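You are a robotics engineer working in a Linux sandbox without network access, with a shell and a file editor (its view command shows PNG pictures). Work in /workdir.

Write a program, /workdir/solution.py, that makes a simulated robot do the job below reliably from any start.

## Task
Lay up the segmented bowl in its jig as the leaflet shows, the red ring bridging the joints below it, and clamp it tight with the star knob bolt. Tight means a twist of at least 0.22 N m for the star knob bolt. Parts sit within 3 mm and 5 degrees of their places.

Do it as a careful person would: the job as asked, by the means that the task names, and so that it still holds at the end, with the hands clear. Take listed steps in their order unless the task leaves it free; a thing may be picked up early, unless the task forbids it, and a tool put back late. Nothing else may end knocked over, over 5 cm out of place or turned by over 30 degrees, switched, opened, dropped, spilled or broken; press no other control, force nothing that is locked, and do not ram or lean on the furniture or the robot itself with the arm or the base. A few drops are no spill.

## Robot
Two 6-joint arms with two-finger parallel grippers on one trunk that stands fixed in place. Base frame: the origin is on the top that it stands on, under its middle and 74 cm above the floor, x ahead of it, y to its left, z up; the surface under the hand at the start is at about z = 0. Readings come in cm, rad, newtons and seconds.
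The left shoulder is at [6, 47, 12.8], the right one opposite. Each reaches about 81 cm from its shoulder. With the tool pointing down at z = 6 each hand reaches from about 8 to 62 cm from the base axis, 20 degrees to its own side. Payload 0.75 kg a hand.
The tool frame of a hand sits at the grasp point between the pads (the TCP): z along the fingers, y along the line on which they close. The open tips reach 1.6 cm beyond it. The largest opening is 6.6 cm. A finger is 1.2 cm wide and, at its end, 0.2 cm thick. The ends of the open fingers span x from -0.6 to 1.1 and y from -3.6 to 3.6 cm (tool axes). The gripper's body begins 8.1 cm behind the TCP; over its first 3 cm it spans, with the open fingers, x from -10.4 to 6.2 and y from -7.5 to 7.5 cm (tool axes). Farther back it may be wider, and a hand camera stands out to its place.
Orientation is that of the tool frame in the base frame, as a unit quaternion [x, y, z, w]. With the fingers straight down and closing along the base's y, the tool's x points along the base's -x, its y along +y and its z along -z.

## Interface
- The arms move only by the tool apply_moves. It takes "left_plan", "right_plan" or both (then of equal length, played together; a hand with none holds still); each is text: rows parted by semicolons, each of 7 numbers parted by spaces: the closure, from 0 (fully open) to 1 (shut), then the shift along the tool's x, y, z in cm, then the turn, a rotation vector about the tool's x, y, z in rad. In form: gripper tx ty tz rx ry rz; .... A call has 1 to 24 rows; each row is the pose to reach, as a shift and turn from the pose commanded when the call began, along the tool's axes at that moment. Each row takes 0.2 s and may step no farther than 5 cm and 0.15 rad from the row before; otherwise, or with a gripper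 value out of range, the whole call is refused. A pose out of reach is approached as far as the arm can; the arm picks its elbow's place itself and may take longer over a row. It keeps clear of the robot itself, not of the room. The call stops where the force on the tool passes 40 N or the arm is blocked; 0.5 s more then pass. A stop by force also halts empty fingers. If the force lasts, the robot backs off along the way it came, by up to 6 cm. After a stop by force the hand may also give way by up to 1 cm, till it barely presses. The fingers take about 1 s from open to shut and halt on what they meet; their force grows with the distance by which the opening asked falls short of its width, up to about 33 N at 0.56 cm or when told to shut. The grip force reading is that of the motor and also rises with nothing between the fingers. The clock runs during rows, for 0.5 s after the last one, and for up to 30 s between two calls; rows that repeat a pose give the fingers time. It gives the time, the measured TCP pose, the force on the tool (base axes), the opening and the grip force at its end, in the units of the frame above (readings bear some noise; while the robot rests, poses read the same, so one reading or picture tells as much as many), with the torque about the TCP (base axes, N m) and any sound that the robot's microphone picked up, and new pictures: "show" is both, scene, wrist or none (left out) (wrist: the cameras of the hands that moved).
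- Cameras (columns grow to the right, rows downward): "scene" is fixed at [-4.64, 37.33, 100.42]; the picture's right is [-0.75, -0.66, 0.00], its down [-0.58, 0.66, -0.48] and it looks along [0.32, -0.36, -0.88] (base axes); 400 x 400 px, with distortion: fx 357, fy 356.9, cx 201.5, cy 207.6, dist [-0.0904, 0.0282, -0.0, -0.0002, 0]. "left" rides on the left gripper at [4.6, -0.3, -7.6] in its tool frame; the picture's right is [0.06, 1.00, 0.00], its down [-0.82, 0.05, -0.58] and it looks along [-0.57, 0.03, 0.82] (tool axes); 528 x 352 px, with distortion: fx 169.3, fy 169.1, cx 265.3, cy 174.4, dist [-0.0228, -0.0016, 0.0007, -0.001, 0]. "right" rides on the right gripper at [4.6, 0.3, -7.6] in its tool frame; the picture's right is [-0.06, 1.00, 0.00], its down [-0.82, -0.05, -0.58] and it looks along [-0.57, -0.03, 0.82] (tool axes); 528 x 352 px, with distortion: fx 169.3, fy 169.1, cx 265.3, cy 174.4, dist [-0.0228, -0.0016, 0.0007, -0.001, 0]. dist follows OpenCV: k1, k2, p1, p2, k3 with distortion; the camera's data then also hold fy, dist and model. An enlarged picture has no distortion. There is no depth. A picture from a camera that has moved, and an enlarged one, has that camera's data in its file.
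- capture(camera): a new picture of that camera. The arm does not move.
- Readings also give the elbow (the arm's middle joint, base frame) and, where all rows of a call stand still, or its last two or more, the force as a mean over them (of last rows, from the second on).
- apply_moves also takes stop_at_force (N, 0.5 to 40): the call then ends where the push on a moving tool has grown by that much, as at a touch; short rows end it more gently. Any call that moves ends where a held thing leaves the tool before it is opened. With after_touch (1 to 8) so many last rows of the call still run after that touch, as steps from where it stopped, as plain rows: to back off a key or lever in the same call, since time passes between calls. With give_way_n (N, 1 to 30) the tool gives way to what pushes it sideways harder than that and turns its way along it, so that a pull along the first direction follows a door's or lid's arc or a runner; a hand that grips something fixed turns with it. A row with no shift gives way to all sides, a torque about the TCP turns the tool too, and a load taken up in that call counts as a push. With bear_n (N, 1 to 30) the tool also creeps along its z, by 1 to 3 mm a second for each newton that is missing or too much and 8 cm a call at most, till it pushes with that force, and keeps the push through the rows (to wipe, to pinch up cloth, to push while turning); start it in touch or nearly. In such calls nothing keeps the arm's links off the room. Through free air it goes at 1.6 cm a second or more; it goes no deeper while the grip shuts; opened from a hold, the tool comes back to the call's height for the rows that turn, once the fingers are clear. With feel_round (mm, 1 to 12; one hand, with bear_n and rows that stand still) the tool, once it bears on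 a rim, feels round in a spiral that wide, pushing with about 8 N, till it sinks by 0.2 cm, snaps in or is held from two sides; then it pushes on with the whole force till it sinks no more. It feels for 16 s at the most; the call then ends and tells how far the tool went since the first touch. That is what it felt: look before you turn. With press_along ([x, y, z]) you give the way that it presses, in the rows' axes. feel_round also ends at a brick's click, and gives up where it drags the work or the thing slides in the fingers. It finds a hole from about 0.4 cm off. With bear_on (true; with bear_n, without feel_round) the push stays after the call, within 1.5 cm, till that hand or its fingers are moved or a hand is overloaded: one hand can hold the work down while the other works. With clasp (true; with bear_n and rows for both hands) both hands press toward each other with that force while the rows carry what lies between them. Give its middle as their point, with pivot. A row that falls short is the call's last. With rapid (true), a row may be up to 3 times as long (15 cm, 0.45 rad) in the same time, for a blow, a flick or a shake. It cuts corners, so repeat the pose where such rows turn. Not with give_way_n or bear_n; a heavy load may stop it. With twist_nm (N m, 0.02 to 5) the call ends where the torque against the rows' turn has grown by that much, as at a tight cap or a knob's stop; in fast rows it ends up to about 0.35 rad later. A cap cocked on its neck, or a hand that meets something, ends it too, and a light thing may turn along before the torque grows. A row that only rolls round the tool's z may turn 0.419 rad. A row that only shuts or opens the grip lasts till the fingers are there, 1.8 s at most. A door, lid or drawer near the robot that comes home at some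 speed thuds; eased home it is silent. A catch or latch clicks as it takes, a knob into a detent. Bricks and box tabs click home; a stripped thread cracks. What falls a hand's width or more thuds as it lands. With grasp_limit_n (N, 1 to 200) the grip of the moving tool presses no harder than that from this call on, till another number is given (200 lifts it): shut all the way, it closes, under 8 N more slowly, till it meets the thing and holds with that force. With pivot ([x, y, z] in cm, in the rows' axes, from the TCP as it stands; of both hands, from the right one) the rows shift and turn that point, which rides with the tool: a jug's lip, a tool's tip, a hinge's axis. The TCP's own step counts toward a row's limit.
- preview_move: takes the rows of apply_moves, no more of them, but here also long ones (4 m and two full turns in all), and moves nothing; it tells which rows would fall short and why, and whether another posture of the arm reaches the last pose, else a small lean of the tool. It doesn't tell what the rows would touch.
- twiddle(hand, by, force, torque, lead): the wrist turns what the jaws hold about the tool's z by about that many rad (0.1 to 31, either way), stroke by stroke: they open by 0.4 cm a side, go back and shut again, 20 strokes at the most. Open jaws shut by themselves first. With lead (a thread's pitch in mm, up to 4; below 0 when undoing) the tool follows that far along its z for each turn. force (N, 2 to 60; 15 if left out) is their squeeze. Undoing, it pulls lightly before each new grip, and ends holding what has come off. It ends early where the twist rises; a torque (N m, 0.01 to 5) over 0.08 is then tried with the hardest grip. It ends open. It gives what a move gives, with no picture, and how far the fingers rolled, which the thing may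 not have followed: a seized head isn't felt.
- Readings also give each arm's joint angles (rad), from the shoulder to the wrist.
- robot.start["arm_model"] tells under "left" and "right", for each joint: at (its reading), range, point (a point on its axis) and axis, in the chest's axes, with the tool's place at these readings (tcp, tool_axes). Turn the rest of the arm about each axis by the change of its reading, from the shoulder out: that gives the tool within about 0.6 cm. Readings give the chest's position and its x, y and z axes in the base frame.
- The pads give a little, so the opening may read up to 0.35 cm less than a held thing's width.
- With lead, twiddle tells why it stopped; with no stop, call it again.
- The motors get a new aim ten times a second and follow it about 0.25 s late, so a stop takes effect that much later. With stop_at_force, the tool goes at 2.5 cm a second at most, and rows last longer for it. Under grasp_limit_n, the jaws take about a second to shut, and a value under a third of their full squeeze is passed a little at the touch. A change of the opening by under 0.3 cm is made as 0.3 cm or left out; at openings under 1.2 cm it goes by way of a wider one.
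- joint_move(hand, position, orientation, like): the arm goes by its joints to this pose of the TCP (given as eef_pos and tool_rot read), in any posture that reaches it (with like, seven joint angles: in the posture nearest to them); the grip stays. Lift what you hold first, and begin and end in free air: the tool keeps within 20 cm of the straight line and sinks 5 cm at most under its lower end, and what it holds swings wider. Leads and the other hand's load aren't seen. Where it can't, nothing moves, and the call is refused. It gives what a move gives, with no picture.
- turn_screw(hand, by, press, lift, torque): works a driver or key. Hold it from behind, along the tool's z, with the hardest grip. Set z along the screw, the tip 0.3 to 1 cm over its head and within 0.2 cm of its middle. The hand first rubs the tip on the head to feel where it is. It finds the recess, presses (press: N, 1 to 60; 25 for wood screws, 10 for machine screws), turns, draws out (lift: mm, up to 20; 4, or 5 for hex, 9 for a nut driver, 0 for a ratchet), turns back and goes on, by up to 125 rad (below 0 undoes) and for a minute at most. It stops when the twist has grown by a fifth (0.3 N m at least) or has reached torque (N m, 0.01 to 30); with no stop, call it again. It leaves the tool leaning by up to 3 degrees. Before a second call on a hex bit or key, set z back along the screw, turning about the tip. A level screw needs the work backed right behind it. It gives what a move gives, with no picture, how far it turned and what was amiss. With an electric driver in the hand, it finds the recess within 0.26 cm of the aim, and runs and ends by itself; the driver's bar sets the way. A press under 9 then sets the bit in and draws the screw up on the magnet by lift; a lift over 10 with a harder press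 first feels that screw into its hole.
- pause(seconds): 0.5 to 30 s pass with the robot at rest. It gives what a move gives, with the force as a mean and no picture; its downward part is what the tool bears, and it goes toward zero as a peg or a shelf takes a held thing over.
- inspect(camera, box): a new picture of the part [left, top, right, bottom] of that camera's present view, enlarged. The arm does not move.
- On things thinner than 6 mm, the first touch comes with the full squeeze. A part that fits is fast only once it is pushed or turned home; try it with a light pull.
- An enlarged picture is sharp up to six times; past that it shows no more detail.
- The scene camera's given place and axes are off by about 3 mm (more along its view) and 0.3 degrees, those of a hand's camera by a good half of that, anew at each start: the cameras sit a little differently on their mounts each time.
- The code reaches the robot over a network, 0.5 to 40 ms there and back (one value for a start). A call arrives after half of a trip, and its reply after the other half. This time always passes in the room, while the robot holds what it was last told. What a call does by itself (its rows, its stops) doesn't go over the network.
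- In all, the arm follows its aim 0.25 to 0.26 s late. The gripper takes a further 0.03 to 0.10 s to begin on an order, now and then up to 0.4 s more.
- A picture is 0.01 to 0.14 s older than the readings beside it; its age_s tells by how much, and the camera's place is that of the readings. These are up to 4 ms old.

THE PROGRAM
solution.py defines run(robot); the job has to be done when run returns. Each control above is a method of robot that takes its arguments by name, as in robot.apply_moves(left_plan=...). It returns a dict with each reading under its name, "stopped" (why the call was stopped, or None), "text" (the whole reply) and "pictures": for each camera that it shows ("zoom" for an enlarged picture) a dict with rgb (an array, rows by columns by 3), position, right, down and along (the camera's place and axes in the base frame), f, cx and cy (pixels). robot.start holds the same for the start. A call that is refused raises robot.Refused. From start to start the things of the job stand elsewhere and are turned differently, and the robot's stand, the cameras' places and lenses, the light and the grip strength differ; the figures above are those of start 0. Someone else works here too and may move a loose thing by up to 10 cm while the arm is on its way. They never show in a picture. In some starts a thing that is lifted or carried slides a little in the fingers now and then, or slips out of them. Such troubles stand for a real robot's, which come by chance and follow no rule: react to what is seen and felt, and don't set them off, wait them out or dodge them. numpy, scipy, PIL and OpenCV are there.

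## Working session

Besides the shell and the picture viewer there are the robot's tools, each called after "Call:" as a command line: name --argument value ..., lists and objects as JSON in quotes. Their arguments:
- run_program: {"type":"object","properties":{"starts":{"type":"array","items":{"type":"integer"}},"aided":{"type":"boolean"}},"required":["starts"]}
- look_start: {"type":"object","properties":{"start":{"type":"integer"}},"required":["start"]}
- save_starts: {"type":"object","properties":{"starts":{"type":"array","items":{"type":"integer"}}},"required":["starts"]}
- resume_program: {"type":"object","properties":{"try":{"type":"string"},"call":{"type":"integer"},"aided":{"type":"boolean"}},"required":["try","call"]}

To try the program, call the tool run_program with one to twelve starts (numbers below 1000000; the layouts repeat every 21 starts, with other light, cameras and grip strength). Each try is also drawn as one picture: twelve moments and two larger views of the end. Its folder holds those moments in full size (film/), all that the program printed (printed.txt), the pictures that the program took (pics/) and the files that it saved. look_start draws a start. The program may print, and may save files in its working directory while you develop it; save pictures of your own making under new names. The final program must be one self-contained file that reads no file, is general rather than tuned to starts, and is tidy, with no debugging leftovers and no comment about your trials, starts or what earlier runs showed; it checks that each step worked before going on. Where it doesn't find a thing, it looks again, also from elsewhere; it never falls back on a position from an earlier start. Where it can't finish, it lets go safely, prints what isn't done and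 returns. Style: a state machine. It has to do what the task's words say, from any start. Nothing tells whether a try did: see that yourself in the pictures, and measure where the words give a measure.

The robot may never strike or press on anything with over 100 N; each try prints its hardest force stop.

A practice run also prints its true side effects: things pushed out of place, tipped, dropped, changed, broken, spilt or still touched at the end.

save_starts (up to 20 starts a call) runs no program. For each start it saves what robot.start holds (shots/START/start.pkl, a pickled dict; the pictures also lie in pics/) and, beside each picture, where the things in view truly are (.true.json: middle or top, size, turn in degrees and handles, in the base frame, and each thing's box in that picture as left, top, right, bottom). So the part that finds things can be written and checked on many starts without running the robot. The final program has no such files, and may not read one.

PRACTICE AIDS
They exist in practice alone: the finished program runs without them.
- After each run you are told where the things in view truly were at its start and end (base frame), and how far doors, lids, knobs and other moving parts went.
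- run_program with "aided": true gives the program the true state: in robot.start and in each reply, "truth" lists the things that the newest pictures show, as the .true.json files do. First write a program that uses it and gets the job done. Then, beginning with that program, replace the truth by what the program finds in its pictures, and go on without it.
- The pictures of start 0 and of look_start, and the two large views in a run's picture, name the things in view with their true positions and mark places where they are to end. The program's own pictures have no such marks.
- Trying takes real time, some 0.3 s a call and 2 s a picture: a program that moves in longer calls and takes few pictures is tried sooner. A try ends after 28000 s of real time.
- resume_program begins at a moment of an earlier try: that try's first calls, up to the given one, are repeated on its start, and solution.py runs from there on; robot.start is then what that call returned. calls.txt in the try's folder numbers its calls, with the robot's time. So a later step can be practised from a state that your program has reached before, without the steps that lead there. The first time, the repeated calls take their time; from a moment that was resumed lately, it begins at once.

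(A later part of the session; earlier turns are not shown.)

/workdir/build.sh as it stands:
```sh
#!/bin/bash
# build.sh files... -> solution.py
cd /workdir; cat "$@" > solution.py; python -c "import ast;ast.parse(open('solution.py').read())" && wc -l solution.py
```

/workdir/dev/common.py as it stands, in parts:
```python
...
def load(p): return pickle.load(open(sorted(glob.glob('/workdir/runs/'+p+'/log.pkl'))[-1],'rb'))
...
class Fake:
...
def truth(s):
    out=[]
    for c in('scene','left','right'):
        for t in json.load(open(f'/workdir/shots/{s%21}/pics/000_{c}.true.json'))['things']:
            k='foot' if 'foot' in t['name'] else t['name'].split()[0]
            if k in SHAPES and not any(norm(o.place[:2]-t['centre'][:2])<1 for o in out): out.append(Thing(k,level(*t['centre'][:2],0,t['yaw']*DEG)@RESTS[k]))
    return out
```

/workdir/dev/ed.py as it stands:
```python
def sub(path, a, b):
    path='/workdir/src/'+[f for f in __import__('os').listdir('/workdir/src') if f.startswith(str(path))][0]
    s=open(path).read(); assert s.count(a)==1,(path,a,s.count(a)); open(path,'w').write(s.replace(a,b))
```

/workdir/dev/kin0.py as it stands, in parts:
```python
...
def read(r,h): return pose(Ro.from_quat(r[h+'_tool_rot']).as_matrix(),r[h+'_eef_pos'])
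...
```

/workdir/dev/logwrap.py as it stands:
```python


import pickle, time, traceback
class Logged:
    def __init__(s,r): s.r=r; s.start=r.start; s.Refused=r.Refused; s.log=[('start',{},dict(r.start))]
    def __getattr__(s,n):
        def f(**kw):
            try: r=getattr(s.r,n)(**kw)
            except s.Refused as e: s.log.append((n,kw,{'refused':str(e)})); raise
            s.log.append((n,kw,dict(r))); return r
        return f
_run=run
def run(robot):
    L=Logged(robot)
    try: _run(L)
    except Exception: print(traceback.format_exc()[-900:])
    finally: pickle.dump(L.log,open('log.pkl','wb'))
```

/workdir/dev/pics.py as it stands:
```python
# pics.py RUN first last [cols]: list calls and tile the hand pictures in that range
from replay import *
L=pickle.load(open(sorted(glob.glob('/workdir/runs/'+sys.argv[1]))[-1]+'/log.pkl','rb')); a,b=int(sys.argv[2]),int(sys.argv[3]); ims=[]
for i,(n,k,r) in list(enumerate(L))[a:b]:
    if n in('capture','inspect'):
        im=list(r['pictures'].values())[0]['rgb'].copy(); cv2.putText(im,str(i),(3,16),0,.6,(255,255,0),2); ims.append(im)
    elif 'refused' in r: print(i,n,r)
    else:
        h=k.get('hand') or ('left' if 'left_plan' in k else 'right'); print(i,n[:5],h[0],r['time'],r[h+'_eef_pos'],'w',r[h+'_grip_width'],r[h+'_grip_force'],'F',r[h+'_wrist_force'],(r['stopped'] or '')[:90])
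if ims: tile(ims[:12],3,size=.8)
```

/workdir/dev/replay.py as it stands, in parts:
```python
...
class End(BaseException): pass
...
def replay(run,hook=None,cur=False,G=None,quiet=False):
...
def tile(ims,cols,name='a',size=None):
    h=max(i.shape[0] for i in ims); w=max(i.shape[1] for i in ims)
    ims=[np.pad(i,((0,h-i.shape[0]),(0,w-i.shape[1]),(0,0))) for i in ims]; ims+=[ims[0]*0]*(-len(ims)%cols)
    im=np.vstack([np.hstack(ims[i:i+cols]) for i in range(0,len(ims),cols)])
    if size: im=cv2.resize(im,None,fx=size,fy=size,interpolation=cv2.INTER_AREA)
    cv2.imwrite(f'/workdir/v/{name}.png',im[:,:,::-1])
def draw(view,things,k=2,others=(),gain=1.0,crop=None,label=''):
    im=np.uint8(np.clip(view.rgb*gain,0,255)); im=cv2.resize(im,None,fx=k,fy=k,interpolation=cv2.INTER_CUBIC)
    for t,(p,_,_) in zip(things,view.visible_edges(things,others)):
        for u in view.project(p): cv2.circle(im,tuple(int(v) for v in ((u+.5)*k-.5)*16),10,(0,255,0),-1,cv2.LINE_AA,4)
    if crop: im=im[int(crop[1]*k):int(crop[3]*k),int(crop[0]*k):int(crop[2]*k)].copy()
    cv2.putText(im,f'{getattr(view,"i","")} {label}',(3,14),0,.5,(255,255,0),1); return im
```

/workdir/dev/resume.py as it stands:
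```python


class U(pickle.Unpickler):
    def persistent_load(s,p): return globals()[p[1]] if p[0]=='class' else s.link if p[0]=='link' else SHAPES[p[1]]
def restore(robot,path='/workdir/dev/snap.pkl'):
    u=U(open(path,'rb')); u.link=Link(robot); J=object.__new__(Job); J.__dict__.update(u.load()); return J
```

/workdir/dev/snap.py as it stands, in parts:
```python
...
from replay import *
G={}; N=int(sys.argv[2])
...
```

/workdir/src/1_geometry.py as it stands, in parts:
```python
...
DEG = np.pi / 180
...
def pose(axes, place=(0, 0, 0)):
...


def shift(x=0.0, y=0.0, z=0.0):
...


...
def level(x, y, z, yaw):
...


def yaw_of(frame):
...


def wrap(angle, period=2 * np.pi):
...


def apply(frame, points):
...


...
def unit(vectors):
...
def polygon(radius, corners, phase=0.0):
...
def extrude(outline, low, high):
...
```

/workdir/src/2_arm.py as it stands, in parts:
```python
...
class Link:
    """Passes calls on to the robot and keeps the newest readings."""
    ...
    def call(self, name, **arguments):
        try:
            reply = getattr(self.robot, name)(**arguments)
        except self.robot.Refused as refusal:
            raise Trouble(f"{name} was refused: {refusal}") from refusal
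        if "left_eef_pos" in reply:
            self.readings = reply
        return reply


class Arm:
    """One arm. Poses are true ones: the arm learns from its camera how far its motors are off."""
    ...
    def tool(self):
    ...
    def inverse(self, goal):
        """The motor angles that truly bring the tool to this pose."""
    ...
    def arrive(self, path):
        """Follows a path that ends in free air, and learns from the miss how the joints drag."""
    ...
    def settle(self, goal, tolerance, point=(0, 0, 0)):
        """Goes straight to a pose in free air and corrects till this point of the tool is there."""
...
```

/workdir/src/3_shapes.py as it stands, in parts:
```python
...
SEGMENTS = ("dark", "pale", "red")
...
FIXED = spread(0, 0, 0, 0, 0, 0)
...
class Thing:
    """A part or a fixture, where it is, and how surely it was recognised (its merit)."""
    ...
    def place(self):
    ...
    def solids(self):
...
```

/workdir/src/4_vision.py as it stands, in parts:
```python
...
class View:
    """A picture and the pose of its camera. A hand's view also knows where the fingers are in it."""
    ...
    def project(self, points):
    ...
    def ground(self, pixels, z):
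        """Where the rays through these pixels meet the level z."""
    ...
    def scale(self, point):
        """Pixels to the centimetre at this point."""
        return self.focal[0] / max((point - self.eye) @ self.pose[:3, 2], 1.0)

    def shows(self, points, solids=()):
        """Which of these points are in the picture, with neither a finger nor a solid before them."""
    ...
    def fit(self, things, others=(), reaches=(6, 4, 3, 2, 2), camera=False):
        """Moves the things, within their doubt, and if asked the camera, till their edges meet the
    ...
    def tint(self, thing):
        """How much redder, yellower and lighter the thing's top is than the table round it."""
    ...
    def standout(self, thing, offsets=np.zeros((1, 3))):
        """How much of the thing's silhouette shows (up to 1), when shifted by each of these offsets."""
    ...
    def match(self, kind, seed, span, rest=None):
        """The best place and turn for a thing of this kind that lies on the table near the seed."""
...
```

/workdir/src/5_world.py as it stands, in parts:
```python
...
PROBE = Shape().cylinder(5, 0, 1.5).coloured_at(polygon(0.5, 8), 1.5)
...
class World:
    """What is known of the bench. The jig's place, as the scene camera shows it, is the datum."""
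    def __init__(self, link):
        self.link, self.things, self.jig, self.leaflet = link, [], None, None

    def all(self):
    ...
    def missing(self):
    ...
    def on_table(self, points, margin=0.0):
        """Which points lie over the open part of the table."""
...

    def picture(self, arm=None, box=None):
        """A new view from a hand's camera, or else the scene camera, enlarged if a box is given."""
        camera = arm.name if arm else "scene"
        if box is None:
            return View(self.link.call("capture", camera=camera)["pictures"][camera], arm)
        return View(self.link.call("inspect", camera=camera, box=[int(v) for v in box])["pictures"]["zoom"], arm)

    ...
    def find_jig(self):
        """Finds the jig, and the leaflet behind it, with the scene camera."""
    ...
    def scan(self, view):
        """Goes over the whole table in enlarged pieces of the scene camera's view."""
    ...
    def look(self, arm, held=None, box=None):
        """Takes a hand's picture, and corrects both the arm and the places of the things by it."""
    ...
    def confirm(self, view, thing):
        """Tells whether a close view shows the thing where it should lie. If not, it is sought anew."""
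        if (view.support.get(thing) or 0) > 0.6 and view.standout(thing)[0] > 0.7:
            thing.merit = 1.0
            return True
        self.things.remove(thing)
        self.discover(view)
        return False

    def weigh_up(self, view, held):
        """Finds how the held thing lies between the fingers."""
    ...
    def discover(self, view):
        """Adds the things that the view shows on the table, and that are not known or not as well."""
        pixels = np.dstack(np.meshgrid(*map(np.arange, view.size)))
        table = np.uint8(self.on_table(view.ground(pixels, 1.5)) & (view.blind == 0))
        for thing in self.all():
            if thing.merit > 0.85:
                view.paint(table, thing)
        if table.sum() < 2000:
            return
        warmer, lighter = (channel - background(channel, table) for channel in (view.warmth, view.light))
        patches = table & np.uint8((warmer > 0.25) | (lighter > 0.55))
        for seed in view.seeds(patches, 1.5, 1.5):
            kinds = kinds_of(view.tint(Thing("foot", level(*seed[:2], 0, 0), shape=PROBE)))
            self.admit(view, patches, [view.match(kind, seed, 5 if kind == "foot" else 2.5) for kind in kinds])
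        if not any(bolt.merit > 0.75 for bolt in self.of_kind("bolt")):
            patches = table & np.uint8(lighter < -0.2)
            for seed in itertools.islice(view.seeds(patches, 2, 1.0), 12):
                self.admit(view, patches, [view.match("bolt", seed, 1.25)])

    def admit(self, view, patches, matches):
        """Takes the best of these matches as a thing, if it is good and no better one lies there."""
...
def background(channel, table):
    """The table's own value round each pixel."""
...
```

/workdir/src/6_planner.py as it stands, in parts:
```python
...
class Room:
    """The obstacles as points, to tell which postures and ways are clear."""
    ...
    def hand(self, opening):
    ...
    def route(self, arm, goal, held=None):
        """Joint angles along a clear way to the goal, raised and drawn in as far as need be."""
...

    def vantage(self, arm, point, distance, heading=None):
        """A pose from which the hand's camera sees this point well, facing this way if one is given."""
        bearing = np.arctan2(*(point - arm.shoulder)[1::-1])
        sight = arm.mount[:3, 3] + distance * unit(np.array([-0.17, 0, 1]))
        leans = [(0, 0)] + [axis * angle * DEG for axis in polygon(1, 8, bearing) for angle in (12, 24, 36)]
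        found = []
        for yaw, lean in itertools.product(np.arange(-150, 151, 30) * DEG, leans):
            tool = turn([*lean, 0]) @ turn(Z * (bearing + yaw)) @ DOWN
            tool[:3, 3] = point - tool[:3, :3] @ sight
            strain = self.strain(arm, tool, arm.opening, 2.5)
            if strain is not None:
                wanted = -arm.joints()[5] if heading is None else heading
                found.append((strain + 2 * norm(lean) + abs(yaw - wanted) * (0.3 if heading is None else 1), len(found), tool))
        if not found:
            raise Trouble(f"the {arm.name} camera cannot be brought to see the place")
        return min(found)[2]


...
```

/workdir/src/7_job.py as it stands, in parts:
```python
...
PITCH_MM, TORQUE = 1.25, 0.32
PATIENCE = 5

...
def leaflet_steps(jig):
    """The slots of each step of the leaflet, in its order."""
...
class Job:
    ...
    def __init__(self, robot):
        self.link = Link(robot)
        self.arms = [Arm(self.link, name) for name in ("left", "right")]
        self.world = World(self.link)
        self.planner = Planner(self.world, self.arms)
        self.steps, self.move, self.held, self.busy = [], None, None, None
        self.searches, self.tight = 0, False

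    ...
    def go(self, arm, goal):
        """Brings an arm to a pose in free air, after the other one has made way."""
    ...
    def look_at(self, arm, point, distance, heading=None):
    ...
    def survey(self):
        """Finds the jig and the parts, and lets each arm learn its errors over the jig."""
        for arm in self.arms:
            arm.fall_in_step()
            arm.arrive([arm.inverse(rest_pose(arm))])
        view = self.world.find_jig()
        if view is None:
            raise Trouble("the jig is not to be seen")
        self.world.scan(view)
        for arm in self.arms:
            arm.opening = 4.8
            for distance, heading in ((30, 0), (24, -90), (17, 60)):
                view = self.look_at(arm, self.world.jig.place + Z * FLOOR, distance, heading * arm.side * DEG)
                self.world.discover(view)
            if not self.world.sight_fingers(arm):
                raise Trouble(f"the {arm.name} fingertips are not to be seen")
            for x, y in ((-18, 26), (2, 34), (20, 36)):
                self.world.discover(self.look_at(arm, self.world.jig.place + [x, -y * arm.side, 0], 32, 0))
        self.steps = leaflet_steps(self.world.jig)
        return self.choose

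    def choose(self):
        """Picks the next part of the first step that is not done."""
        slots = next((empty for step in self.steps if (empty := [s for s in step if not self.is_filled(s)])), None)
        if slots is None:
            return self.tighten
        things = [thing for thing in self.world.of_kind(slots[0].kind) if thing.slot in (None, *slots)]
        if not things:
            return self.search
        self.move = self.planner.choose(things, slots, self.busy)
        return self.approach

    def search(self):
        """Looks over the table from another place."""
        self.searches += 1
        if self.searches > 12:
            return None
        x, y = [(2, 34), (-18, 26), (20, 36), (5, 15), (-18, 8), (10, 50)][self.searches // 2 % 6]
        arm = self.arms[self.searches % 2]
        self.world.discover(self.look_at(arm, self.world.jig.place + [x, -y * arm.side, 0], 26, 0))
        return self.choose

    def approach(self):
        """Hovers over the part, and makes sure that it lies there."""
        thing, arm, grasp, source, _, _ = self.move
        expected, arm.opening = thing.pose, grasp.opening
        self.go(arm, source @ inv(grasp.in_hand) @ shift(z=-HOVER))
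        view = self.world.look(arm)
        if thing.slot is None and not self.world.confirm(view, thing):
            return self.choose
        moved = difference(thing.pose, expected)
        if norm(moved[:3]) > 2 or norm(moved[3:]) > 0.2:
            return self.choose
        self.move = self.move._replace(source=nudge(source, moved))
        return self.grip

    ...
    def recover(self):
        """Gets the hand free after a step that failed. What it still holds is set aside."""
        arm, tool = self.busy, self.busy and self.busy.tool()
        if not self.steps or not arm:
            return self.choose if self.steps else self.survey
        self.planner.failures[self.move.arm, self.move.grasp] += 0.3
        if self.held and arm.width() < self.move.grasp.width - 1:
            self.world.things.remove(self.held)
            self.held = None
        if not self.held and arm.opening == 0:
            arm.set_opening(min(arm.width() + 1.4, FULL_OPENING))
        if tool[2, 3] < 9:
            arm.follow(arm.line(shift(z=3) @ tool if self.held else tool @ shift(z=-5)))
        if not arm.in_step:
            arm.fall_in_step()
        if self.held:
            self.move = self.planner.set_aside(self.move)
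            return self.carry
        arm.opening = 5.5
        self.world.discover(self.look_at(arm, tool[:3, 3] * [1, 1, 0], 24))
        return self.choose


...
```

View /workdir/v/a.png

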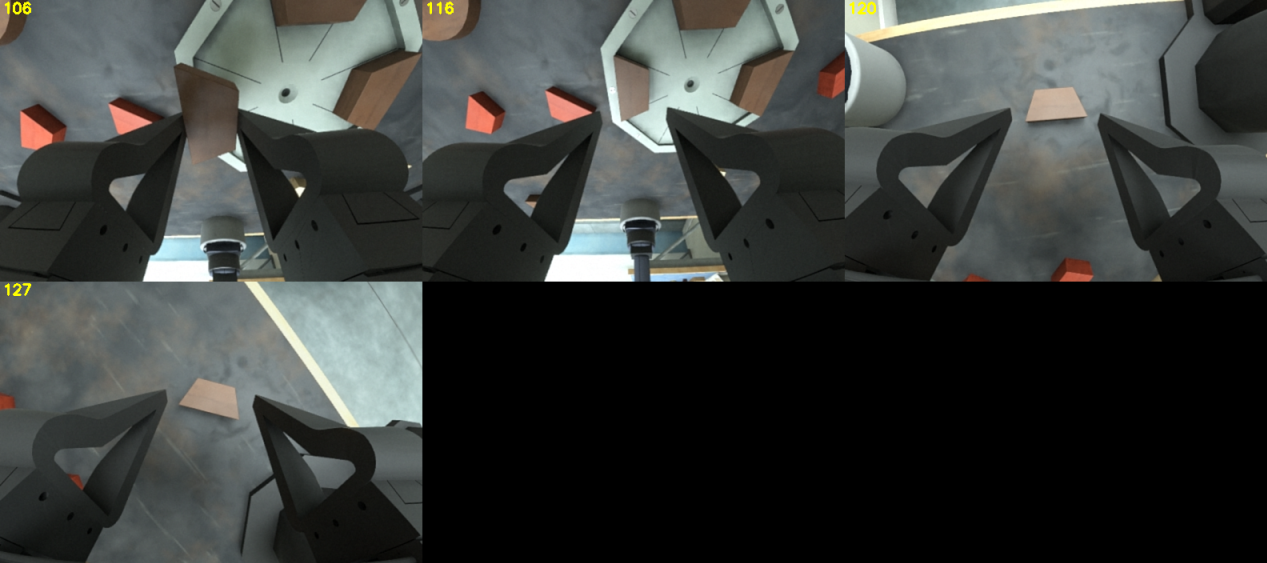

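```bash
cd /workdir/dev && cat > t27.py <<'EOF'
from replay import *
G={}
def hook(J,n,i0): raise End('s')
J=replay('014_start2',hook,G=G); W=J.world; L=J.R.L; globals().update({k:v for k,v in G.items() if not k.startswith('__')})
W.things=[t for t in W.things if t.kind!='dark']; ims=[]
for i in range(120,len(L)):
    n,k,r=L[i]
    if 'left_eef_pos' in r: J.link.readings=r
    if n=='capture' and k['camera']=='left' and i>120:
        J.R.i=i-1; v=W.look(J.arms[0]); p=np.array([6,24.7,1])
        if v.shows(p[None])[0]:
            m,t=v.match('dark',p,2); v.fit([t]); print(i,round(m,2),v.standout(t),np.array(v.tint(t)),np.array(v.tint(Thing("foot",level(*p[:2],0,0),shape=PROBE))),W.on_table(t.place,2.5),t.place,round(v.scale(p),1)); ims.append(draw(v,[t],1))
tile(ims,3,size=.7)
EOF
python t27.py
```

```text
END s
127 0.92 [0.94] [0.19 0.13 0.3 ] [0.19 0.09 0.28] True [ 5.98 24.59  1.  ] 10.5
133 0.75 [0.74] [0.19 0.13 0.29] [0.18 0.1  0.17] True [ 5.94 24.7   1.  ] 8.4
```

View /workdir/v/a.png

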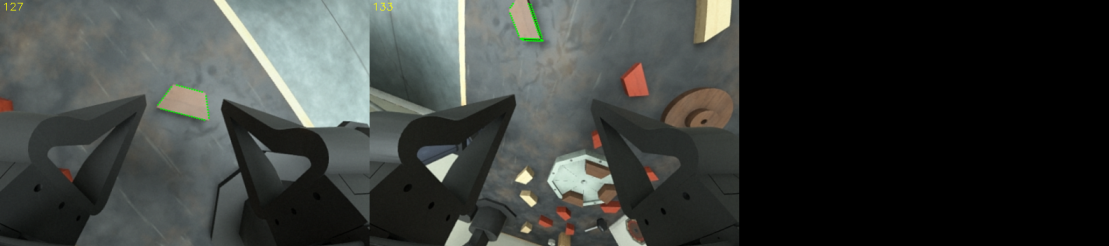

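```bash
cd /workdir/dev && python - <<'EOF'
from ed import sub
sub(5,'''        warmer, lighter = (channel - background(channel, table) for channel in (view.warmth, view.light))
        patches = table & np.uint8((warmer > 0.25) | (lighter > 0.55))
''','''        warmer, lighter = relief(view.warmth, table, 0.2), relief(view.light, table, 0.45)
        patches = table & np.uint8((warmer > 0.18) | (lighter > 0.5))
''')
sub(5,'''def background(channel, table):
    """The table's own value round each pixel."""
    weight = np.float32(table * (np.abs(channel - np.median(channel[table > 0])) < 0.45))
    total, count = (cv2.blur(cv2.blur(image, (61, 61)), (61, 61)) for image in (channel * weight, weight))
    return (total + 1e-3 * np.median(channel[table > 0])) / (count + 1e-3)
''','''def relief(channel, table, mottle):
    """How far each pixel's value lies above that of the table round it."""
    channel = channel - np.median(channel[table > 0])
    weight = np.float32(table * (np.abs(channel) < mottle))
    total, count = (cv2.blur(cv2.blur(image, (61, 61)), (61, 61)) for image in (channel * weight, weight))
    return channel - total / (count + 1e-3)
''')
sub(6,'''            costs[i, j] += 100 * max(0.88 - thing.merit, 0) - 20 * (thing.slot is slot)
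''','''            costs[i, j] += (100 * max(0.88 - thing.merit, 0) - 20 * (thing.slot is slot)
                            + 0.01 * norm(thing.place - slot.pose[:3, 3]))
''')
EOF
cat > t22.py <<'EOF'
from common import *
import common
def survey(s,run='011'):
    L=load(f'{run}_start{s}'); R=Fake(L); link=Link(R); A={h:Arm(link,h) for h in('left','right')}; W=World(link); N=[]
    it=iter([r for n,k,r in L if n in('capture','inspect')][:2]); link.call=lambda n,**k: next(it)
    v0=W.find_jig(); views={}; t0=time.time(); after=None; ap=W.appraise
    def appraise(v,t): ok=ap(v,t); N.append((i,t,ok,v)); return ok
    W.appraise=appraise
    for i,(n,k,r) in enumerate(L[1:],1):
        if 'left_eef_pos' in r: link.readings=r
        if n not in('capture','inspect'): continue
        link.call=lambda n,**k: r; h=k['camera']
        if h=='scene':
            if n=='capture': continue
            v=View(r['pictures']['zoom'])
        elif n=='inspect': continue
        else:
            if after is None: after=(dict(W.missing()),round(time.time()-t0,1))
            v=W.look(A[h])
        W.discover(v); views[i]=v
    tr=truth(s); bad=[]
    for t in W.things:
        o=min(tr,key=lambda o:norm(o.place[:2]-t.place[:2]))
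        if t.kind in SEGMENTS and (o.kind!=t.kind or norm(o.place-t.place)>2.2 or abs(wrap(yaw_of(o.pose)-yaw_of(t.pose)))>.1): bad.append((t.kind,t.place[:2].round().tolist(),round(float(t.merit),2)))
    print(s,after,round(time.time()-t0,1),dict(W.missing()),len(W.things),'bad',bad,'low',[(t.kind,round(float(t.merit),2)) for t in W.things if t.merit<.85])
    return W,N,views
if __name__=='__main__':
  for s in(2,3,4,6,8,12): W,N,V=survey(s)
EOF
python t22.py
```

```text
2 ({'foot': 1, 'spacer': 1}, 4.6) 11.7 {} 20 bad [] low [('bolt', 0.76)]
3 ({'dark': 2, 'pale': 2, 'red': 1, 'block': 1}, 3.4) 10.3 {} 21 bad [('dark', [62.0, 52.0], 0.84)] low [('bolt', 0.83), ('block', 0.83), ('dark', 0.84)]
4 ({'pale': 2, 'red': 2, 'foot': 1}, 7.2) 13.3 {} 20 bad [('dark', [40.0, -42.0], 0.82)] low [('pale', 0.81), ('bolt', 0.78), ('dark', 0.82), ('pale', 0.83)]
6 ({'dark': 3, 'pale': 2}, 8.0) 15.4 {} 21 bad [('dark', [62.0, 50.0], 0.84)] low [('dark', 0.84)]
8 ({'red': 1, 'foot': 1, 'spacer': 1, 'bolt': 1, 'block': 1}, 9.0) 19.8 {'foot': 1} 19 bad [('red', [24.0, -50.0], 1.0)] low [('spacer', 0.83), ('bolt', 0.84)]
12 ({'dark': 2, 'red': 1, 'foot': 1}, 3.7) 10.4 {} 21 bad [('dark', [63.0, 55.0], 0.86)] low []
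```

```bash
cd /workdir/dev && cat > t28.py <<'EOF'
from t22 import *
ims=[]
for s,ps in((3,[(62,52)]),(4,[(40,-42)]),(8,[(24,-50),None]),(12,[(63,55)])):
    W,N,V=survey(s)
    for p in ps:
        if p is None:
            print([(i,t.kind,round(float(t.merit),2),ok,t.place[:2].round().tolist(),np.round(v.tint(t),2).tolist()) for i,t,ok,v in N if t.kind=='foot' and t.merit>.6]); i=max(V,key=lambda i:-abs(i-24)); ims.append(draw(V[i],W.things,1)); continue
        t=min(W.things,key=lambda t:norm(t.place[:2]-p)); i,_,_,v=[n for n in N if n[1] is t][0]; print(i,W.jig.place,t.place,v.tint(t),yaw_of(t.pose)/DEG,[(o.kind,o.place,yaw_of(o.pose)/DEG) for o in truth(s) if norm(o.place[:2]-p)<6]); ims.append(draw(v,[t],1)[:400])
tile(ims,3,size=.85)
EOF
python t28.py
```

```text
3 ({'dark': 2, 'pale': 2, 'red': 1, 'block': 1}, 3.6) 10.9 {} 21 bad [('dark', [62.0, 52.0], 0.84)] low [('bolt', 0.83), ('block', 0.83), ('dark', 0.84)]
37 [31.03 -5.82 -0.  ] [61.75 51.52  1.  ] (np.float32(0.22569561), np.float32(0.03370428), np.float32(0.058003426)) 72.10163087334095 []
4 ({'pale': 2, 'red': 2, 'foot': 1}, 7.4) 13.7 {} 20 bad [('dark', [40.0, -42.0], 0.82)] low [('pale', 0.81), ('bolt', 0.78), ('dark', 0.82), ('pale', 0.83)]
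23 [26.49 -2.7   0.  ] [ 39.88 -41.7    1.  ] (np.float32(0.23002577), np.float32(0.18238306), np.float32(0.12636471)) 1.2789075019041585 [('dark', array([ 39.6, -41. ,   1. ]), np.float64(167.0))]
8 ({'red': 1, 'foot': 1, 'spacer': 1, 'bolt': 1, 'block': 1}, 9.2) 20.2 {'foot': 1} 19 bad [('red', [24.0, -50.0], 1.0)] low [('spacer', 0.83), ('bolt', 0.84)]
23 [31.63 -7.12 -0.  ] [ 24.06 -50.36   1.  ] (np.float32(0.6463573), np.float32(0.18215656), np.float32(0.24799538)) 162.88757129708688 [('red', array([ 23.5, -50.1,   1. ]), np.float64(-62.0))]
[(37, 'foot', 0.6, np.False_, [28.0, 39.0], [0.2199999988079071, 0.1599999964237213, 0.14000000059604645])]
12 ({'dark': 2, 'red': 1, 'foot': 1}, 3.7) 10.3 {} 21 bad [('dark', [63.0, 55.0], 0.86)] low []
37 [32.19 -2.58  0.  ] [63.1  54.61  1.  ] (np.float32(0.22454834), np.float32(0.06876707), np.float32(-0.007650852)) 63.06386277169204 []
```

View /workdir/v/a.png

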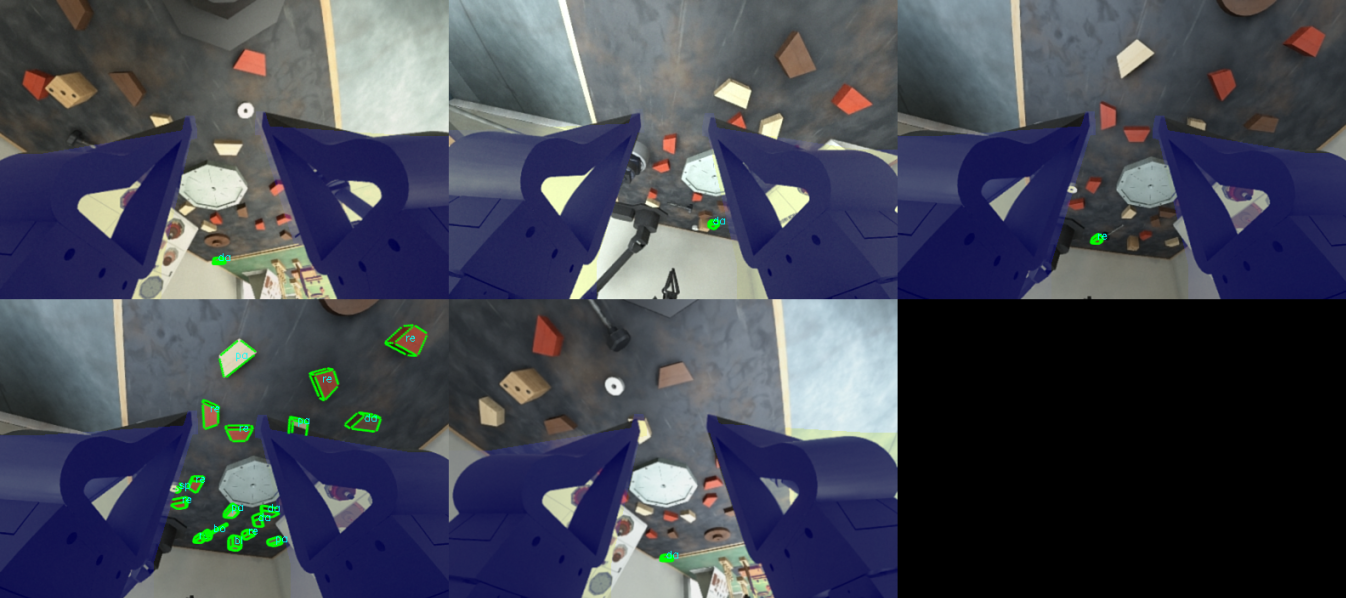

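```bash
cd /workdir/dev && python - <<'EOF'
from ed import sub
sub(4,'''        return self.focal[0] / max((point - self.eye) @ self.pose[:3, 2], 1.0)''','''        return self.focal[0] / np.maximum((point - self.eye) @ self.pose[:3, 2], 1.0)''')
sub(5,'''        pixels = np.dstack(np.meshgrid(*map(np.arange, view.size)))
        table = np.uint8(self.on_table(view.ground(pixels, 1.5)) & (view.blind == 0))
''','''        ground = view.ground(np.dstack(np.meshgrid(*map(np.arange, view.size))), 1.5)
        table = np.uint8(self.on_table(ground) & (view.blind == 0))
        if view.arm:
            table &= norm(ground - view.eye, axis=-1) < 50
            self.unseen = [spot for spot in self.unseen if norm(spot - view.eye) > 42
                           or not view.shows(spot + extrude(polygon(9, 8), 0, 2), self.leaflet.solids()).all()]
''')
sub(5,'''        self.link, self.things, self.jig, self.leaflet = link, [], None, None
''','''        self.link, self.jig, self.leaflet = link, None, None
        self.things, self.unseen = [], []
''')
sub(5,'''    def picture(self, arm=None''','''    def forget_views(self):
        """Counts the whole table as not yet seen from a hand."""
        spots = self.jig.place + list(itertools.product((-24, -9, 6, 21), range(-49, 50, 14), [0]))
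        self.unseen = list(spots[self.on_table(spots)])

    def picture(self, arm=None''')
sub(5,'''        if (view.support.get(thing) or 0) > 0.6 and view.standout(thing)[0] > 0.7:
            thing.merit = 1.0
            return True
        self.things.remove(thing)
        self.discover(view)
        return False
''','''        there = (view.support.get(thing) or 0) > 0.6 and view.standout(thing)[0] > 0.65
        thing.merit = 1.0
        if not there:
            self.lose(thing)
            self.admit(view, np.zeros_like(view.blind), [view.match(thing.kind, thing.place, 2.5)])
        self.discover(view)
        return there

    def lose(self, thing):
        self.things.remove(thing)
        self.last_known = thing.place
        self.forget_views()
''')
sub(5,'''        self.things, self.unseen = [], []
''','''        self.things, self.unseen, self.last_known = [], [], None
''')
sub(7,'''            for x, y in ((-18, 26), (2, 34), (20, 36)):
                self.world.discover(self.look_at(arm, self.world.jig.place + [x, -y * arm.side, 0], 32, 0))
        self.steps = leaflet_steps(self.world.jig)
''','''        self.steps = leaflet_steps(self.world.jig)
''')
sub(7,'''        self.world.scan(view)
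''','''        self.world.scan(view)
        self.world.forget_views()
''')
sub(7,'''        if not things:
            return self.search
''','''        if not things or self.world.unseen and self.world.missing() and self.rounds == 0:
            return self.search
''')
s=open('/workdir/src/7_job.py').read(); a=s.index('    def search(self)'); b=s.index('    def approach(self)')
s=s[:a]+'''    def search(self):
        """Looks at a part of the table that has not been seen yet; when all has been, begins anew."""
        if not self.world.unseen:
            self.rounds += 1
            if self.rounds > SEARCH_ROUNDS:
                return None
            self.world.forget_views()
        near = (self.busy or self.arms[0]).tool()[:3, 3] if self.world.last_known is None else self.world.last_known
        self.world.unseen.sort(key=lambda spot: norm(spot - near))
        spot = self.world.unseen.pop(0)
        arm = min(self.arms, key=lambda arm: norm(spot - arm.shoulder))
        arm.opening = 5.5
        self.world.discover(self.look_at(arm, spot, 30 - 3 * self.rounds, [0, 1.2, -1.2][self.rounds % 3]))
        return self.choose

'''+s[b:]
s=s.replace('self.searches, self.tight = 0, False','self.rounds, self.tight = 0, False').replace('PATIENCE = 5','PATIENCE, SEARCH_ROUNDS = 8, 3').replace('self.world.things.remove(self.held)','self.world.lose(self.held)')
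s=s.replace('''        self.planner.failures[self.move.arm, self.move.grasp] += 0.3
''','''        if self.move:
            self.planner.failures[self.move.arm, self.move.grasp] += 0.3
''')
open('/workdir/src/7_job.py','w').write(s)
sub(6,"unit(np.array([-0.17, 0, 1]))","unit(np.array([-aside, 0, 1]))")
sub(6,"def vantage(self, arm, point, distance, heading=None):","def vantage(self, arm, point, distance, heading=None, aside=0.17):")
EOF
python - <<'EOF'
from common import *
L=load('011_start2'); link=Link(Fake(L)); a=Arm(link,'left'); v=View(L[0][2]['pictures']['left'],a)
for s in(-.3,0,.17,.4,.6,.8,1.2,2,4): print(s,v.project(apply(v.tool,a.mount[:3,3]+30*unit(np.array([-s,0,1])))))
print(v.project(apply(v.tool,np.array([[.25,2.4,1.6],[.25,-2.4,1.6]]))))
EOF
```

```text
-0.3 [269.43 -30.31]
0 [265.07  57.48]
0.17 [263.22  94.66]
0.4 [261.24 134.66]
0.6 [259.86 162.29]
0.8 [258.73 185.03]
1.2 [256.99 220.07]
2 [254.73 265.25]
4 [252.07 318.64]
[[304.75 149.57]
 [224.1  145.09]]
```

```bash
cd /workdir/dev && python - <<'EOF'
from ed import sub
sub(6,"unit(np.array([-aside, 0, 1]))","unit(np.array([-0.17, 0, 1]))")
sub(6,"heading=None, aside=0.17):","heading=None):")
EOF
cd .. && ./build.sh src/*.py dev/logwrap.py
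```

```text
1557 solution.py
```

Call:
run_program --starts '[0]'

```text
start 0: the program ran to its end; ended at 663 s after 433 calls; force stops 0; side effects: ring bolt is still touched; picture: runs/015_start0/film.png
truly, at the start (base frame, cm): dark segment middle [31.3, 27.0, 1.0], turned -41.0 degrees; pale segment middle [25.9, -26.8, 1.0], turned 139.0 degrees; dark segment middle [45.7, -10.3, 1.0], turned 79.0 degrees; pale segment middle [47.3, 13.2, 1.0], turned -161.0 degrees; dark segment middle [45.8, 0.8, 1.0], turned 140.0 degrees; pale segment middle [26.6, 7.9, 1.0], turned 134.0 degrees; dark segment middle [42.4, -39.3, 1.0], turned 21.0 degrees; pale segment middle [52.6, -52.4, 1.0], turned 4.0 degrees; red segment middle [32.3, -36.7, 1.0], turned -69.0 degrees; red segment middle [16.7, 30.6, 1.0], turned -63.0 degrees; red segment middle [12.1, 5.8, 1.0], turned 58.0 degrees; red segment middle [54.1, 22.4, 1.0], turned -31.0 degrees; red segment middle [17.3, -21.7, 1.0], turned -19.0 degrees; red segment middle [30.9, -55.7, 1.0], turned 118.0 degrees; red segment middle [28.8, 17.5, 1.0], turned -36.0 degrees; bowl foot middle [46.3, 36.4, 1.4], turned -90.0 degrees
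truly, at the end (base frame, cm): dark segment middle [24.5, -7.0, 2.6], turned -180.0 degrees; pale segment middle [26.6, -11.9, 2.6], turned -135.0 degrees; dark segment middle [38.5, -7.0, 2.6], turned 0.0 degrees; pale segment middle [26.6, -2.0, 2.6], turned 135.0 degrees; dark segment middle [31.6, 0.0, 2.6], turned 90.0 degrees; pale segment middle [36.4, -2.0, 2.6], turned 45.0 degrees; dark segment middle [31.5, -14.0, 2.6], turned -90.0 degrees; pale segment middle [36.4, -11.9, 2.6], turned -45.0 degrees; red segment middle [33.8, -12.6, 4.6], turned -68.0 degrees; red segment middle [37.0, -4.7, 4.6], turned 22.0 degrees; red segment middle [25.9, -9.3, 4.6], turned -158.0 degrees; red segment middle [37.1, -9.3, 4.6], turned -23.0 degrees; red segment middle [33.7, -1.4, 4.6], turned 67.0 degrees; red segment middle [29.2, -12.4, 4.6], turned -112.0 degrees; red segment middle [26.1, -4.7, 4.6], turned 158.0 degrees; red segment middle [29.2, -1.5, 4.6], turned 112.0 degrees
grip: the grip on the red part is 0.0 cm wide
carry: the left arm stopped (stopped in row 24 (left hand): the held thing left the tool; the commanded pose is now the measured one)
```

```bash
cd /workdir/dev
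python r1.py 015_start0 0 3 > /tmp/o.txt; grep -E "check|grip:|carry:|END|survey" /tmp/o.txt | cut -c1-150; tail -12 /tmp/o.txt | cut -c1-170; python pics.py 015_start0 402 440 | tail -12
```

```text
survey {'foot': 1} []
  54 check    dark  r sup 1.00 jig 0.99 cam [-0.16 -0.29 -0.02 -0.02 -0.03 -0.02] off [ 0.56 -0.32 -0.58 -0.22  0.23 -0.37]
  73 check    dark  r sup 0.98 jig 0.96 cam [ 0.01 -0.13  0.1  -0.07  0.01  0.06] off [ 0.94  0.44  0.18 -0.07  0.15  0.08]
  92 check    dark  r sup 0.98 jig 0.89 cam [-0.06  0.2   0.17  0.02  0.04 -0.05] off [ 0.25  0.15 -0.15  0.27  0.13  0.03]
 110 check    dark  l sup 0.98 jig 0.91 cam [ 0.38 -0.13 -0.37  0.02  0.05 -0.01] off [ 0.51 -0.67 -0.63  0.14  0.05  0.09]
 129 check    pale  l sup 1.00 jig 0.91 cam [-0.18 -0.19 -0.01  0.06 -0.04 -0.11] off [ 0.56  0.45  0.14 -0.05  0.08  0.01]
 147 check    pale  r sup 1.00 jig 0.94 cam [-0.36  0.02  0.13  0.02 -0.04  0.05] off [ 0.29  0.25  0.22  0.06 -0.1  -0.39]
 163 check    pale  r sup 1.00 jig 0.95 cam [ 0.16 -0.04 -0.08  0.01 -0.02 -0.01] off [ 0.59 -0.48 -0.17 -0.06  0.09 -0.15]
 183 check    pale  l sup 0.89 jig 0.97 cam [ 0.01 -0.3   0.08  0.02 -0.03  0.01] off [ 0.64 -0.69  2.5  -0.05  0.21 -0.41]
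 203 check    pale  l sup 1.00 jig 0.97 cam [ 0.25 -0.61 -0.27  0.01  0.08  0.  ] off [ 0.73 -0.64  1.68 -0.34  0.31 -0.  ]
grip: the grip on the red part is 0.0 cm wide
 236 check    red   l sup 0.99 jig 0.99 cam [-0.07 -0.5   0.43  0.06 -0.05 -0.03] off [ 0.2  -0.64  0.1  -0.39  0.18  0.46]
 252 check    red   r sup 1.00 jig 0.94 cam [ 0.36 -0.51  0.06 -0.01 -0.04  0.01] off [ 0.22 -0.86  0.27 -0.14 -0.04  0.25]
 268 check    red   r sup 1.00 jig 0.99 cam [ 0.12  0.02 -0.01 -0.   -0.02 -0.01] off [ 1.52 -0.41  0.6  -0.13 -0.12 -0.04]
 283 check    red   r sup 0.95 jig 0.98 cam [ 0.05 -0.36 -0.02  0.05 -0.02 -0.02] off [ 1.33 -0.45  0.32  0.14 -0.11 -0.29]
 299 check    red   r sup 1.00 jig 0.96 cam [0.16 0.09 0.44 0.02 0.07 0.01] off [-0.48 -0.24  0.97 -0.06  0.04  0.44]
 315 check    red   l sup 1.00 jig 0.99 cam [-0.49 -0.53  0.7   0.1  -0.07  0.11] off [-0.01  0.78  0.28 -0.2  -0.19  0.04]
carry: the left arm stopped (stopped in row 24 (left hand): the held thing left the tool; the commanded pose is now the measured one)
 344 check    red   l sup 0.98 jig 0.97 cam [-0.05 -0.4   0.4   0.04 -0.03 -0.07] off [ 1.16  0.77  0.26  0.17 -0.09  0.31]
 360 check    red   l sup 0.98 jig 0.92 cam [-0.01 -0.11  0.26  0.05  0.04  0.06] off [ 1.64  0.6   0.07  0.51 -0.07  0.05]
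 380 check    foot  l sup 0.95 jig 1.00 cam [-0.42 -0.01  0.32 -0.01 -0.07  0.06] off [ 0.88 -1.28 -0.25  0.01  0.09 -0.09]
 400 check    foot  l sup 0.95 jig 1.00 cam [-0.56 -0.    0.13 -0.02 -0.02  0.05] off [ 0.87  1.5  -0.38 -0.08 -0.06 -0.02]
 420 check    spacerr sup 0.97 jig 0.99 cam [-0.03 -0.43  0.04  0.07 -0.01 -0.02] off [ 0.42  0.81 -0.92  0.1  -0.    0.15]
 399 release  foot  l 
 400 check    foot  l sup 0.95 jig 1.00 cam [-0.56 -0.    0.13 -0.02 -0.02  0.05] off [ 0.87  1.5  -0.38 -0.08 -0.06 -0.02]
 403 approach spacerr sup 1.00 jig 0.00 cam [-0.05 -0.06 -0.24 -0.    0.   -0.01] stand 1.00 seat [ 23.3  -39.67  -0.  ] 0
 407 grip     spacerr w 3.26 [-0.29  0.    0.47 -0.1   0.    0.04]
 409 carry    spacerr sup 0.00 jig 1.00 cam [ 0.16 -0.24 -0.12  0.1  -0.04 -0.03] inhand [-1.08 -0.16  1.69 -0.1  -0.38  0.06]
 417 seat     spacerr calls 8 at [ 0.29  0.74 -1.02  0.11 -0.01  0.07] F [0.5, 1.2, 5.7]
 419 release  spacerr 
 420 check    spacerr sup 0.97 jig 0.99 cam [-0.03 -0.43  0.04  0.07 -0.01 -0.02] off [ 0.42  0.81 -0.92  0.1  -0.    0.15]
 422 approach bolt  r sup 0.79 jig 1.00 cam [-0.19  0.06  0.2   0.02  0.    0.01] stand 0.69 seat [ 41.75 -30.49   1.85] 76
 426 grip     bolt  r w 3.91 [-0.99  0.   -0.07  0.    0.05 -0.12]
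 426 carry    bolt  r inhand [-0.99  0.   -0.07  0.    0.05 -0.12]
 433 present_boltbolt  r 
416 apply r 638.6 [32.03, -6.89, 10.87] w 3.26 32.5 F [-3.4, -4.7, -1.7] 
417 apply r 639.9 [31.96, -6.88, 10.42] w 3.26 33.0 F [0.5, 1.2, 5.7] 
418 apply r 641.7 [32.0, -6.82, 10.29] w 4.78 0.1 F [1.4, 2.9, 0.8] 
419 apply r 643.5 [32.92, -5.25, 17.04] w 4.78 0.0 F [-3.7, -4.4, -2.2] 
421 apply r 647.0 [41.42, -32.2, 9.31] w 5.57 0.1 F [3.1, 0.0, -0.3] 
423 apply r 648.8 [41.69, -31.25, 4.75] w 5.57 0.1 F [0.2, -0.4, 2.0] 
424 apply r 650.2 [41.82, -30.67, 2.43] w 5.57 0.1 F [0.8, 0.7, 0.8] 
425 apply r 651.6 [41.75, -30.67, 2.33] w 3.91 32.6 F [-0.7, -0.8, 4.0] 
426 apply r 653.3 [41.83, -30.59, 7.42] w 3.91 33.1 F [0.4, 0.1, -2.2] 
427 apply r 658.7 [32.27, -8.96, 22.7] w 3.91 32.2 F [0.1, 0.7, -1.6] 
428 apply r 660.5 [31.78, -7.84, 23.3] w 3.91 33.0 F [-0.6, -1.4, -0.5] 
431 apply r 662.8 [31.73, -7.57, 22.13] w 3.91 32.5 F [0.3, -1.0, 0.2] 
```

View /workdir/v/a.png

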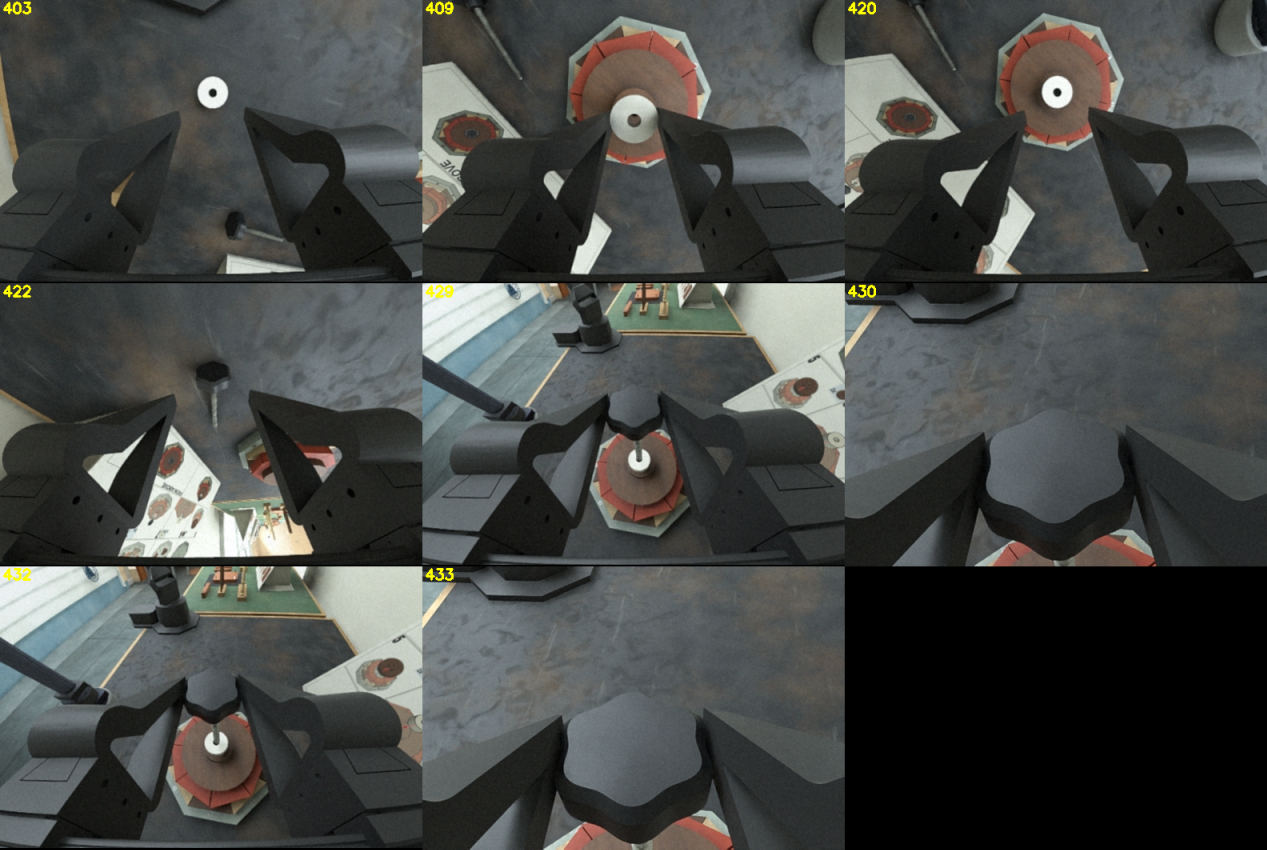

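```bash
cd /workdir/dev && python snap.py 015_start0 426 | tail -2 && cat > x2.py <<'EOF'
def _run(robot):
    J=restore(robot); t,a,g,src,target,slot=J.move; W=J.world; S=np.array([10,10,10,57.3,57.3,57.3]); o=J.arms[0]; keep=[]
    J.go(a,shift(z=11.5)@target@inv(t.in_hand)); W.weigh_up(W.look(a,t),t)
    a.settle(shift(z=10.2)@target@inv(t.in_hand),.1); v=W.look(a,t); z=W.picture(a,(165,120,365,255)); z2=W.picture(a,(220,190,310,250))
    o.opening=6.6; T=Room(W).vantage(o,W.jig.place+Z*14+Y*6,26,0); o.arrive(Room(W).route(o,o.inverse(T))); ov=W.look(o)
    p=ov.project(np.array([W.jig.place+Z*16])); oz=W.picture(o,(p[0,0]-105,p[0,1]-70,p[0,0]+105,p[0,1]+70))
    for x in(v,z,z2,ov,oz): x.T=x.tool; x.arm=None; x.support=None
    pickle.dump(([x.__dict__ for x in(v,z,z2,ov,oz)],t.in_hand,[(k.kind,k.pose) for k in W.all()]),open('views.pkl','wb'))
EOF
cd .. && sed -i 's/s.log.append((n,kw,dict(r))); return r/s.log.append((n,kw,dict(r,wall=(t,time.time())))); return r/; s/            try: r=getattr/            t=time.time()\n            try: r=getattr/' dev/logwrap.py && ./build.sh src/*.py dev/logwrap.py dev/resume.py dev/x2.py
```

```text
snap after grip at call 426
END done
1572 solution.py
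```

Call:
resume_program --try "015_start0" --call 426

```text
start 0: the program ran to its end; ended at 670 s after 13 calls; force stops 0; side effects: ring bolt is still touched; picture: runs/016_start0/film.png
truly, at the start (base frame, cm): dark segment middle [31.3, 27.0, 1.0], turned -41.0 degrees; pale segment middle [25.9, -26.8, 1.0], turned 139.0 degrees; dark segment middle [45.7, -10.3, 1.0], turned 79.0 degrees; pale segment middle [47.3, 13.2, 1.0], turned -161.0 degrees; dark segment middle [45.8, 0.8, 1.0], turned 140.0 degrees; pale segment middle [26.6, 7.9, 1.0], turned 134.0 degrees; dark segment middle [42.4, -39.3, 1.0], turned 21.0 degrees; pale segment middle [52.6, -52.4, 1.0], turned 4.0 degrees; red segment middle [32.3, -36.7, 1.0], turned -69.0 degrees; red segment middle [16.7, 30.6, 1.0], turned -63.0 degrees; red segment middle [12.1, 5.8, 1.0], turned 58.0 degrees; red segment middle [54.1, 22.4, 1.0], turned -31.0 degrees; red segment middle [17.3, -21.7, 1.0], turned -19.0 degrees; red segment middle [30.9, -55.7, 1.0], turned 118.0 degrees; red segment middle [28.8, 17.5, 1.0], turned -36.0 degrees; bowl foot middle [46.3, 36.4, 1.4], turned -90.0 degrees
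truly, at the end (base frame, cm): dark segment middle [24.5, -7.0, 2.6], turned -180.0 degrees; pale segment middle [26.6, -11.9, 2.6], turned -135.0 degrees; dark segment middle [38.5, -7.0, 2.6], turned 0.0 degrees; pale segment middle [26.6, -2.0, 2.6], turned 135.0 degrees; dark segment middle [31.6, 0.0, 2.6], turned 90.0 degrees; pale segment middle [36.4, -2.0, 2.6], turned 45.0 degrees; dark segment middle [31.5, -14.0, 2.6], turned -90.0 degrees; pale segment middle [36.4, -11.9, 2.6], turned -45.0 degrees; red segment middle [33.8, -12.6, 4.6], turned -68.0 degrees; red segment middle [37.0, -4.7, 4.6], turned 22.0 degrees; red segment middle [25.9, -9.3, 4.6], turned -158.0 degrees; red segment middle [37.1, -9.3, 4.6], turned -23.0 degrees; red segment middle [33.7, -1.4, 4.6], turned 67.0 degrees; red segment middle [29.2, -12.4, 4.6], turned -112.0 degrees; red segment middle [26.1, -4.7, 4.6], turned 158.0 degrees; red segment middle [29.2, -1.5, 4.6], turned 112.0 degrees
```

```bash
cd /workdir/dev && cat > t29.py <<'EOF'
from common import *
import replay
V,ih,TH=pickle.load(open('/workdir/runs/016_start0/views.pkl','rb')); Vs=[]
for d in V: v=object.__new__(View); v.__dict__.update(d); Vs.append(v)
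things=[Thing(k,T,FIXED) for k,T in TH if k not in('bolt','leaflet')]; b=Thing('bolt',Vs[0].T@ih)
for v in Vs[1:3]: v.pose=Vs[0].pose
Vs[4].pose=Vs[3].pose
if __name__=='__main__':
    print(b.pose,b.place)
    tile([replay.draw(Vs[i],[b,*things],1.3,gain=1.5) for i in(1,2,3,4)],2)
EOF
python t29.py
```

```text
[[ 0.17  0.99 -0.   31.52]
 [-0.99  0.17 -0.   -7.05]
 [-0.    0.    1.   21.97]
 [ 0.    0.    0.    1.  ]] [31.52 -7.05 21.97]
```

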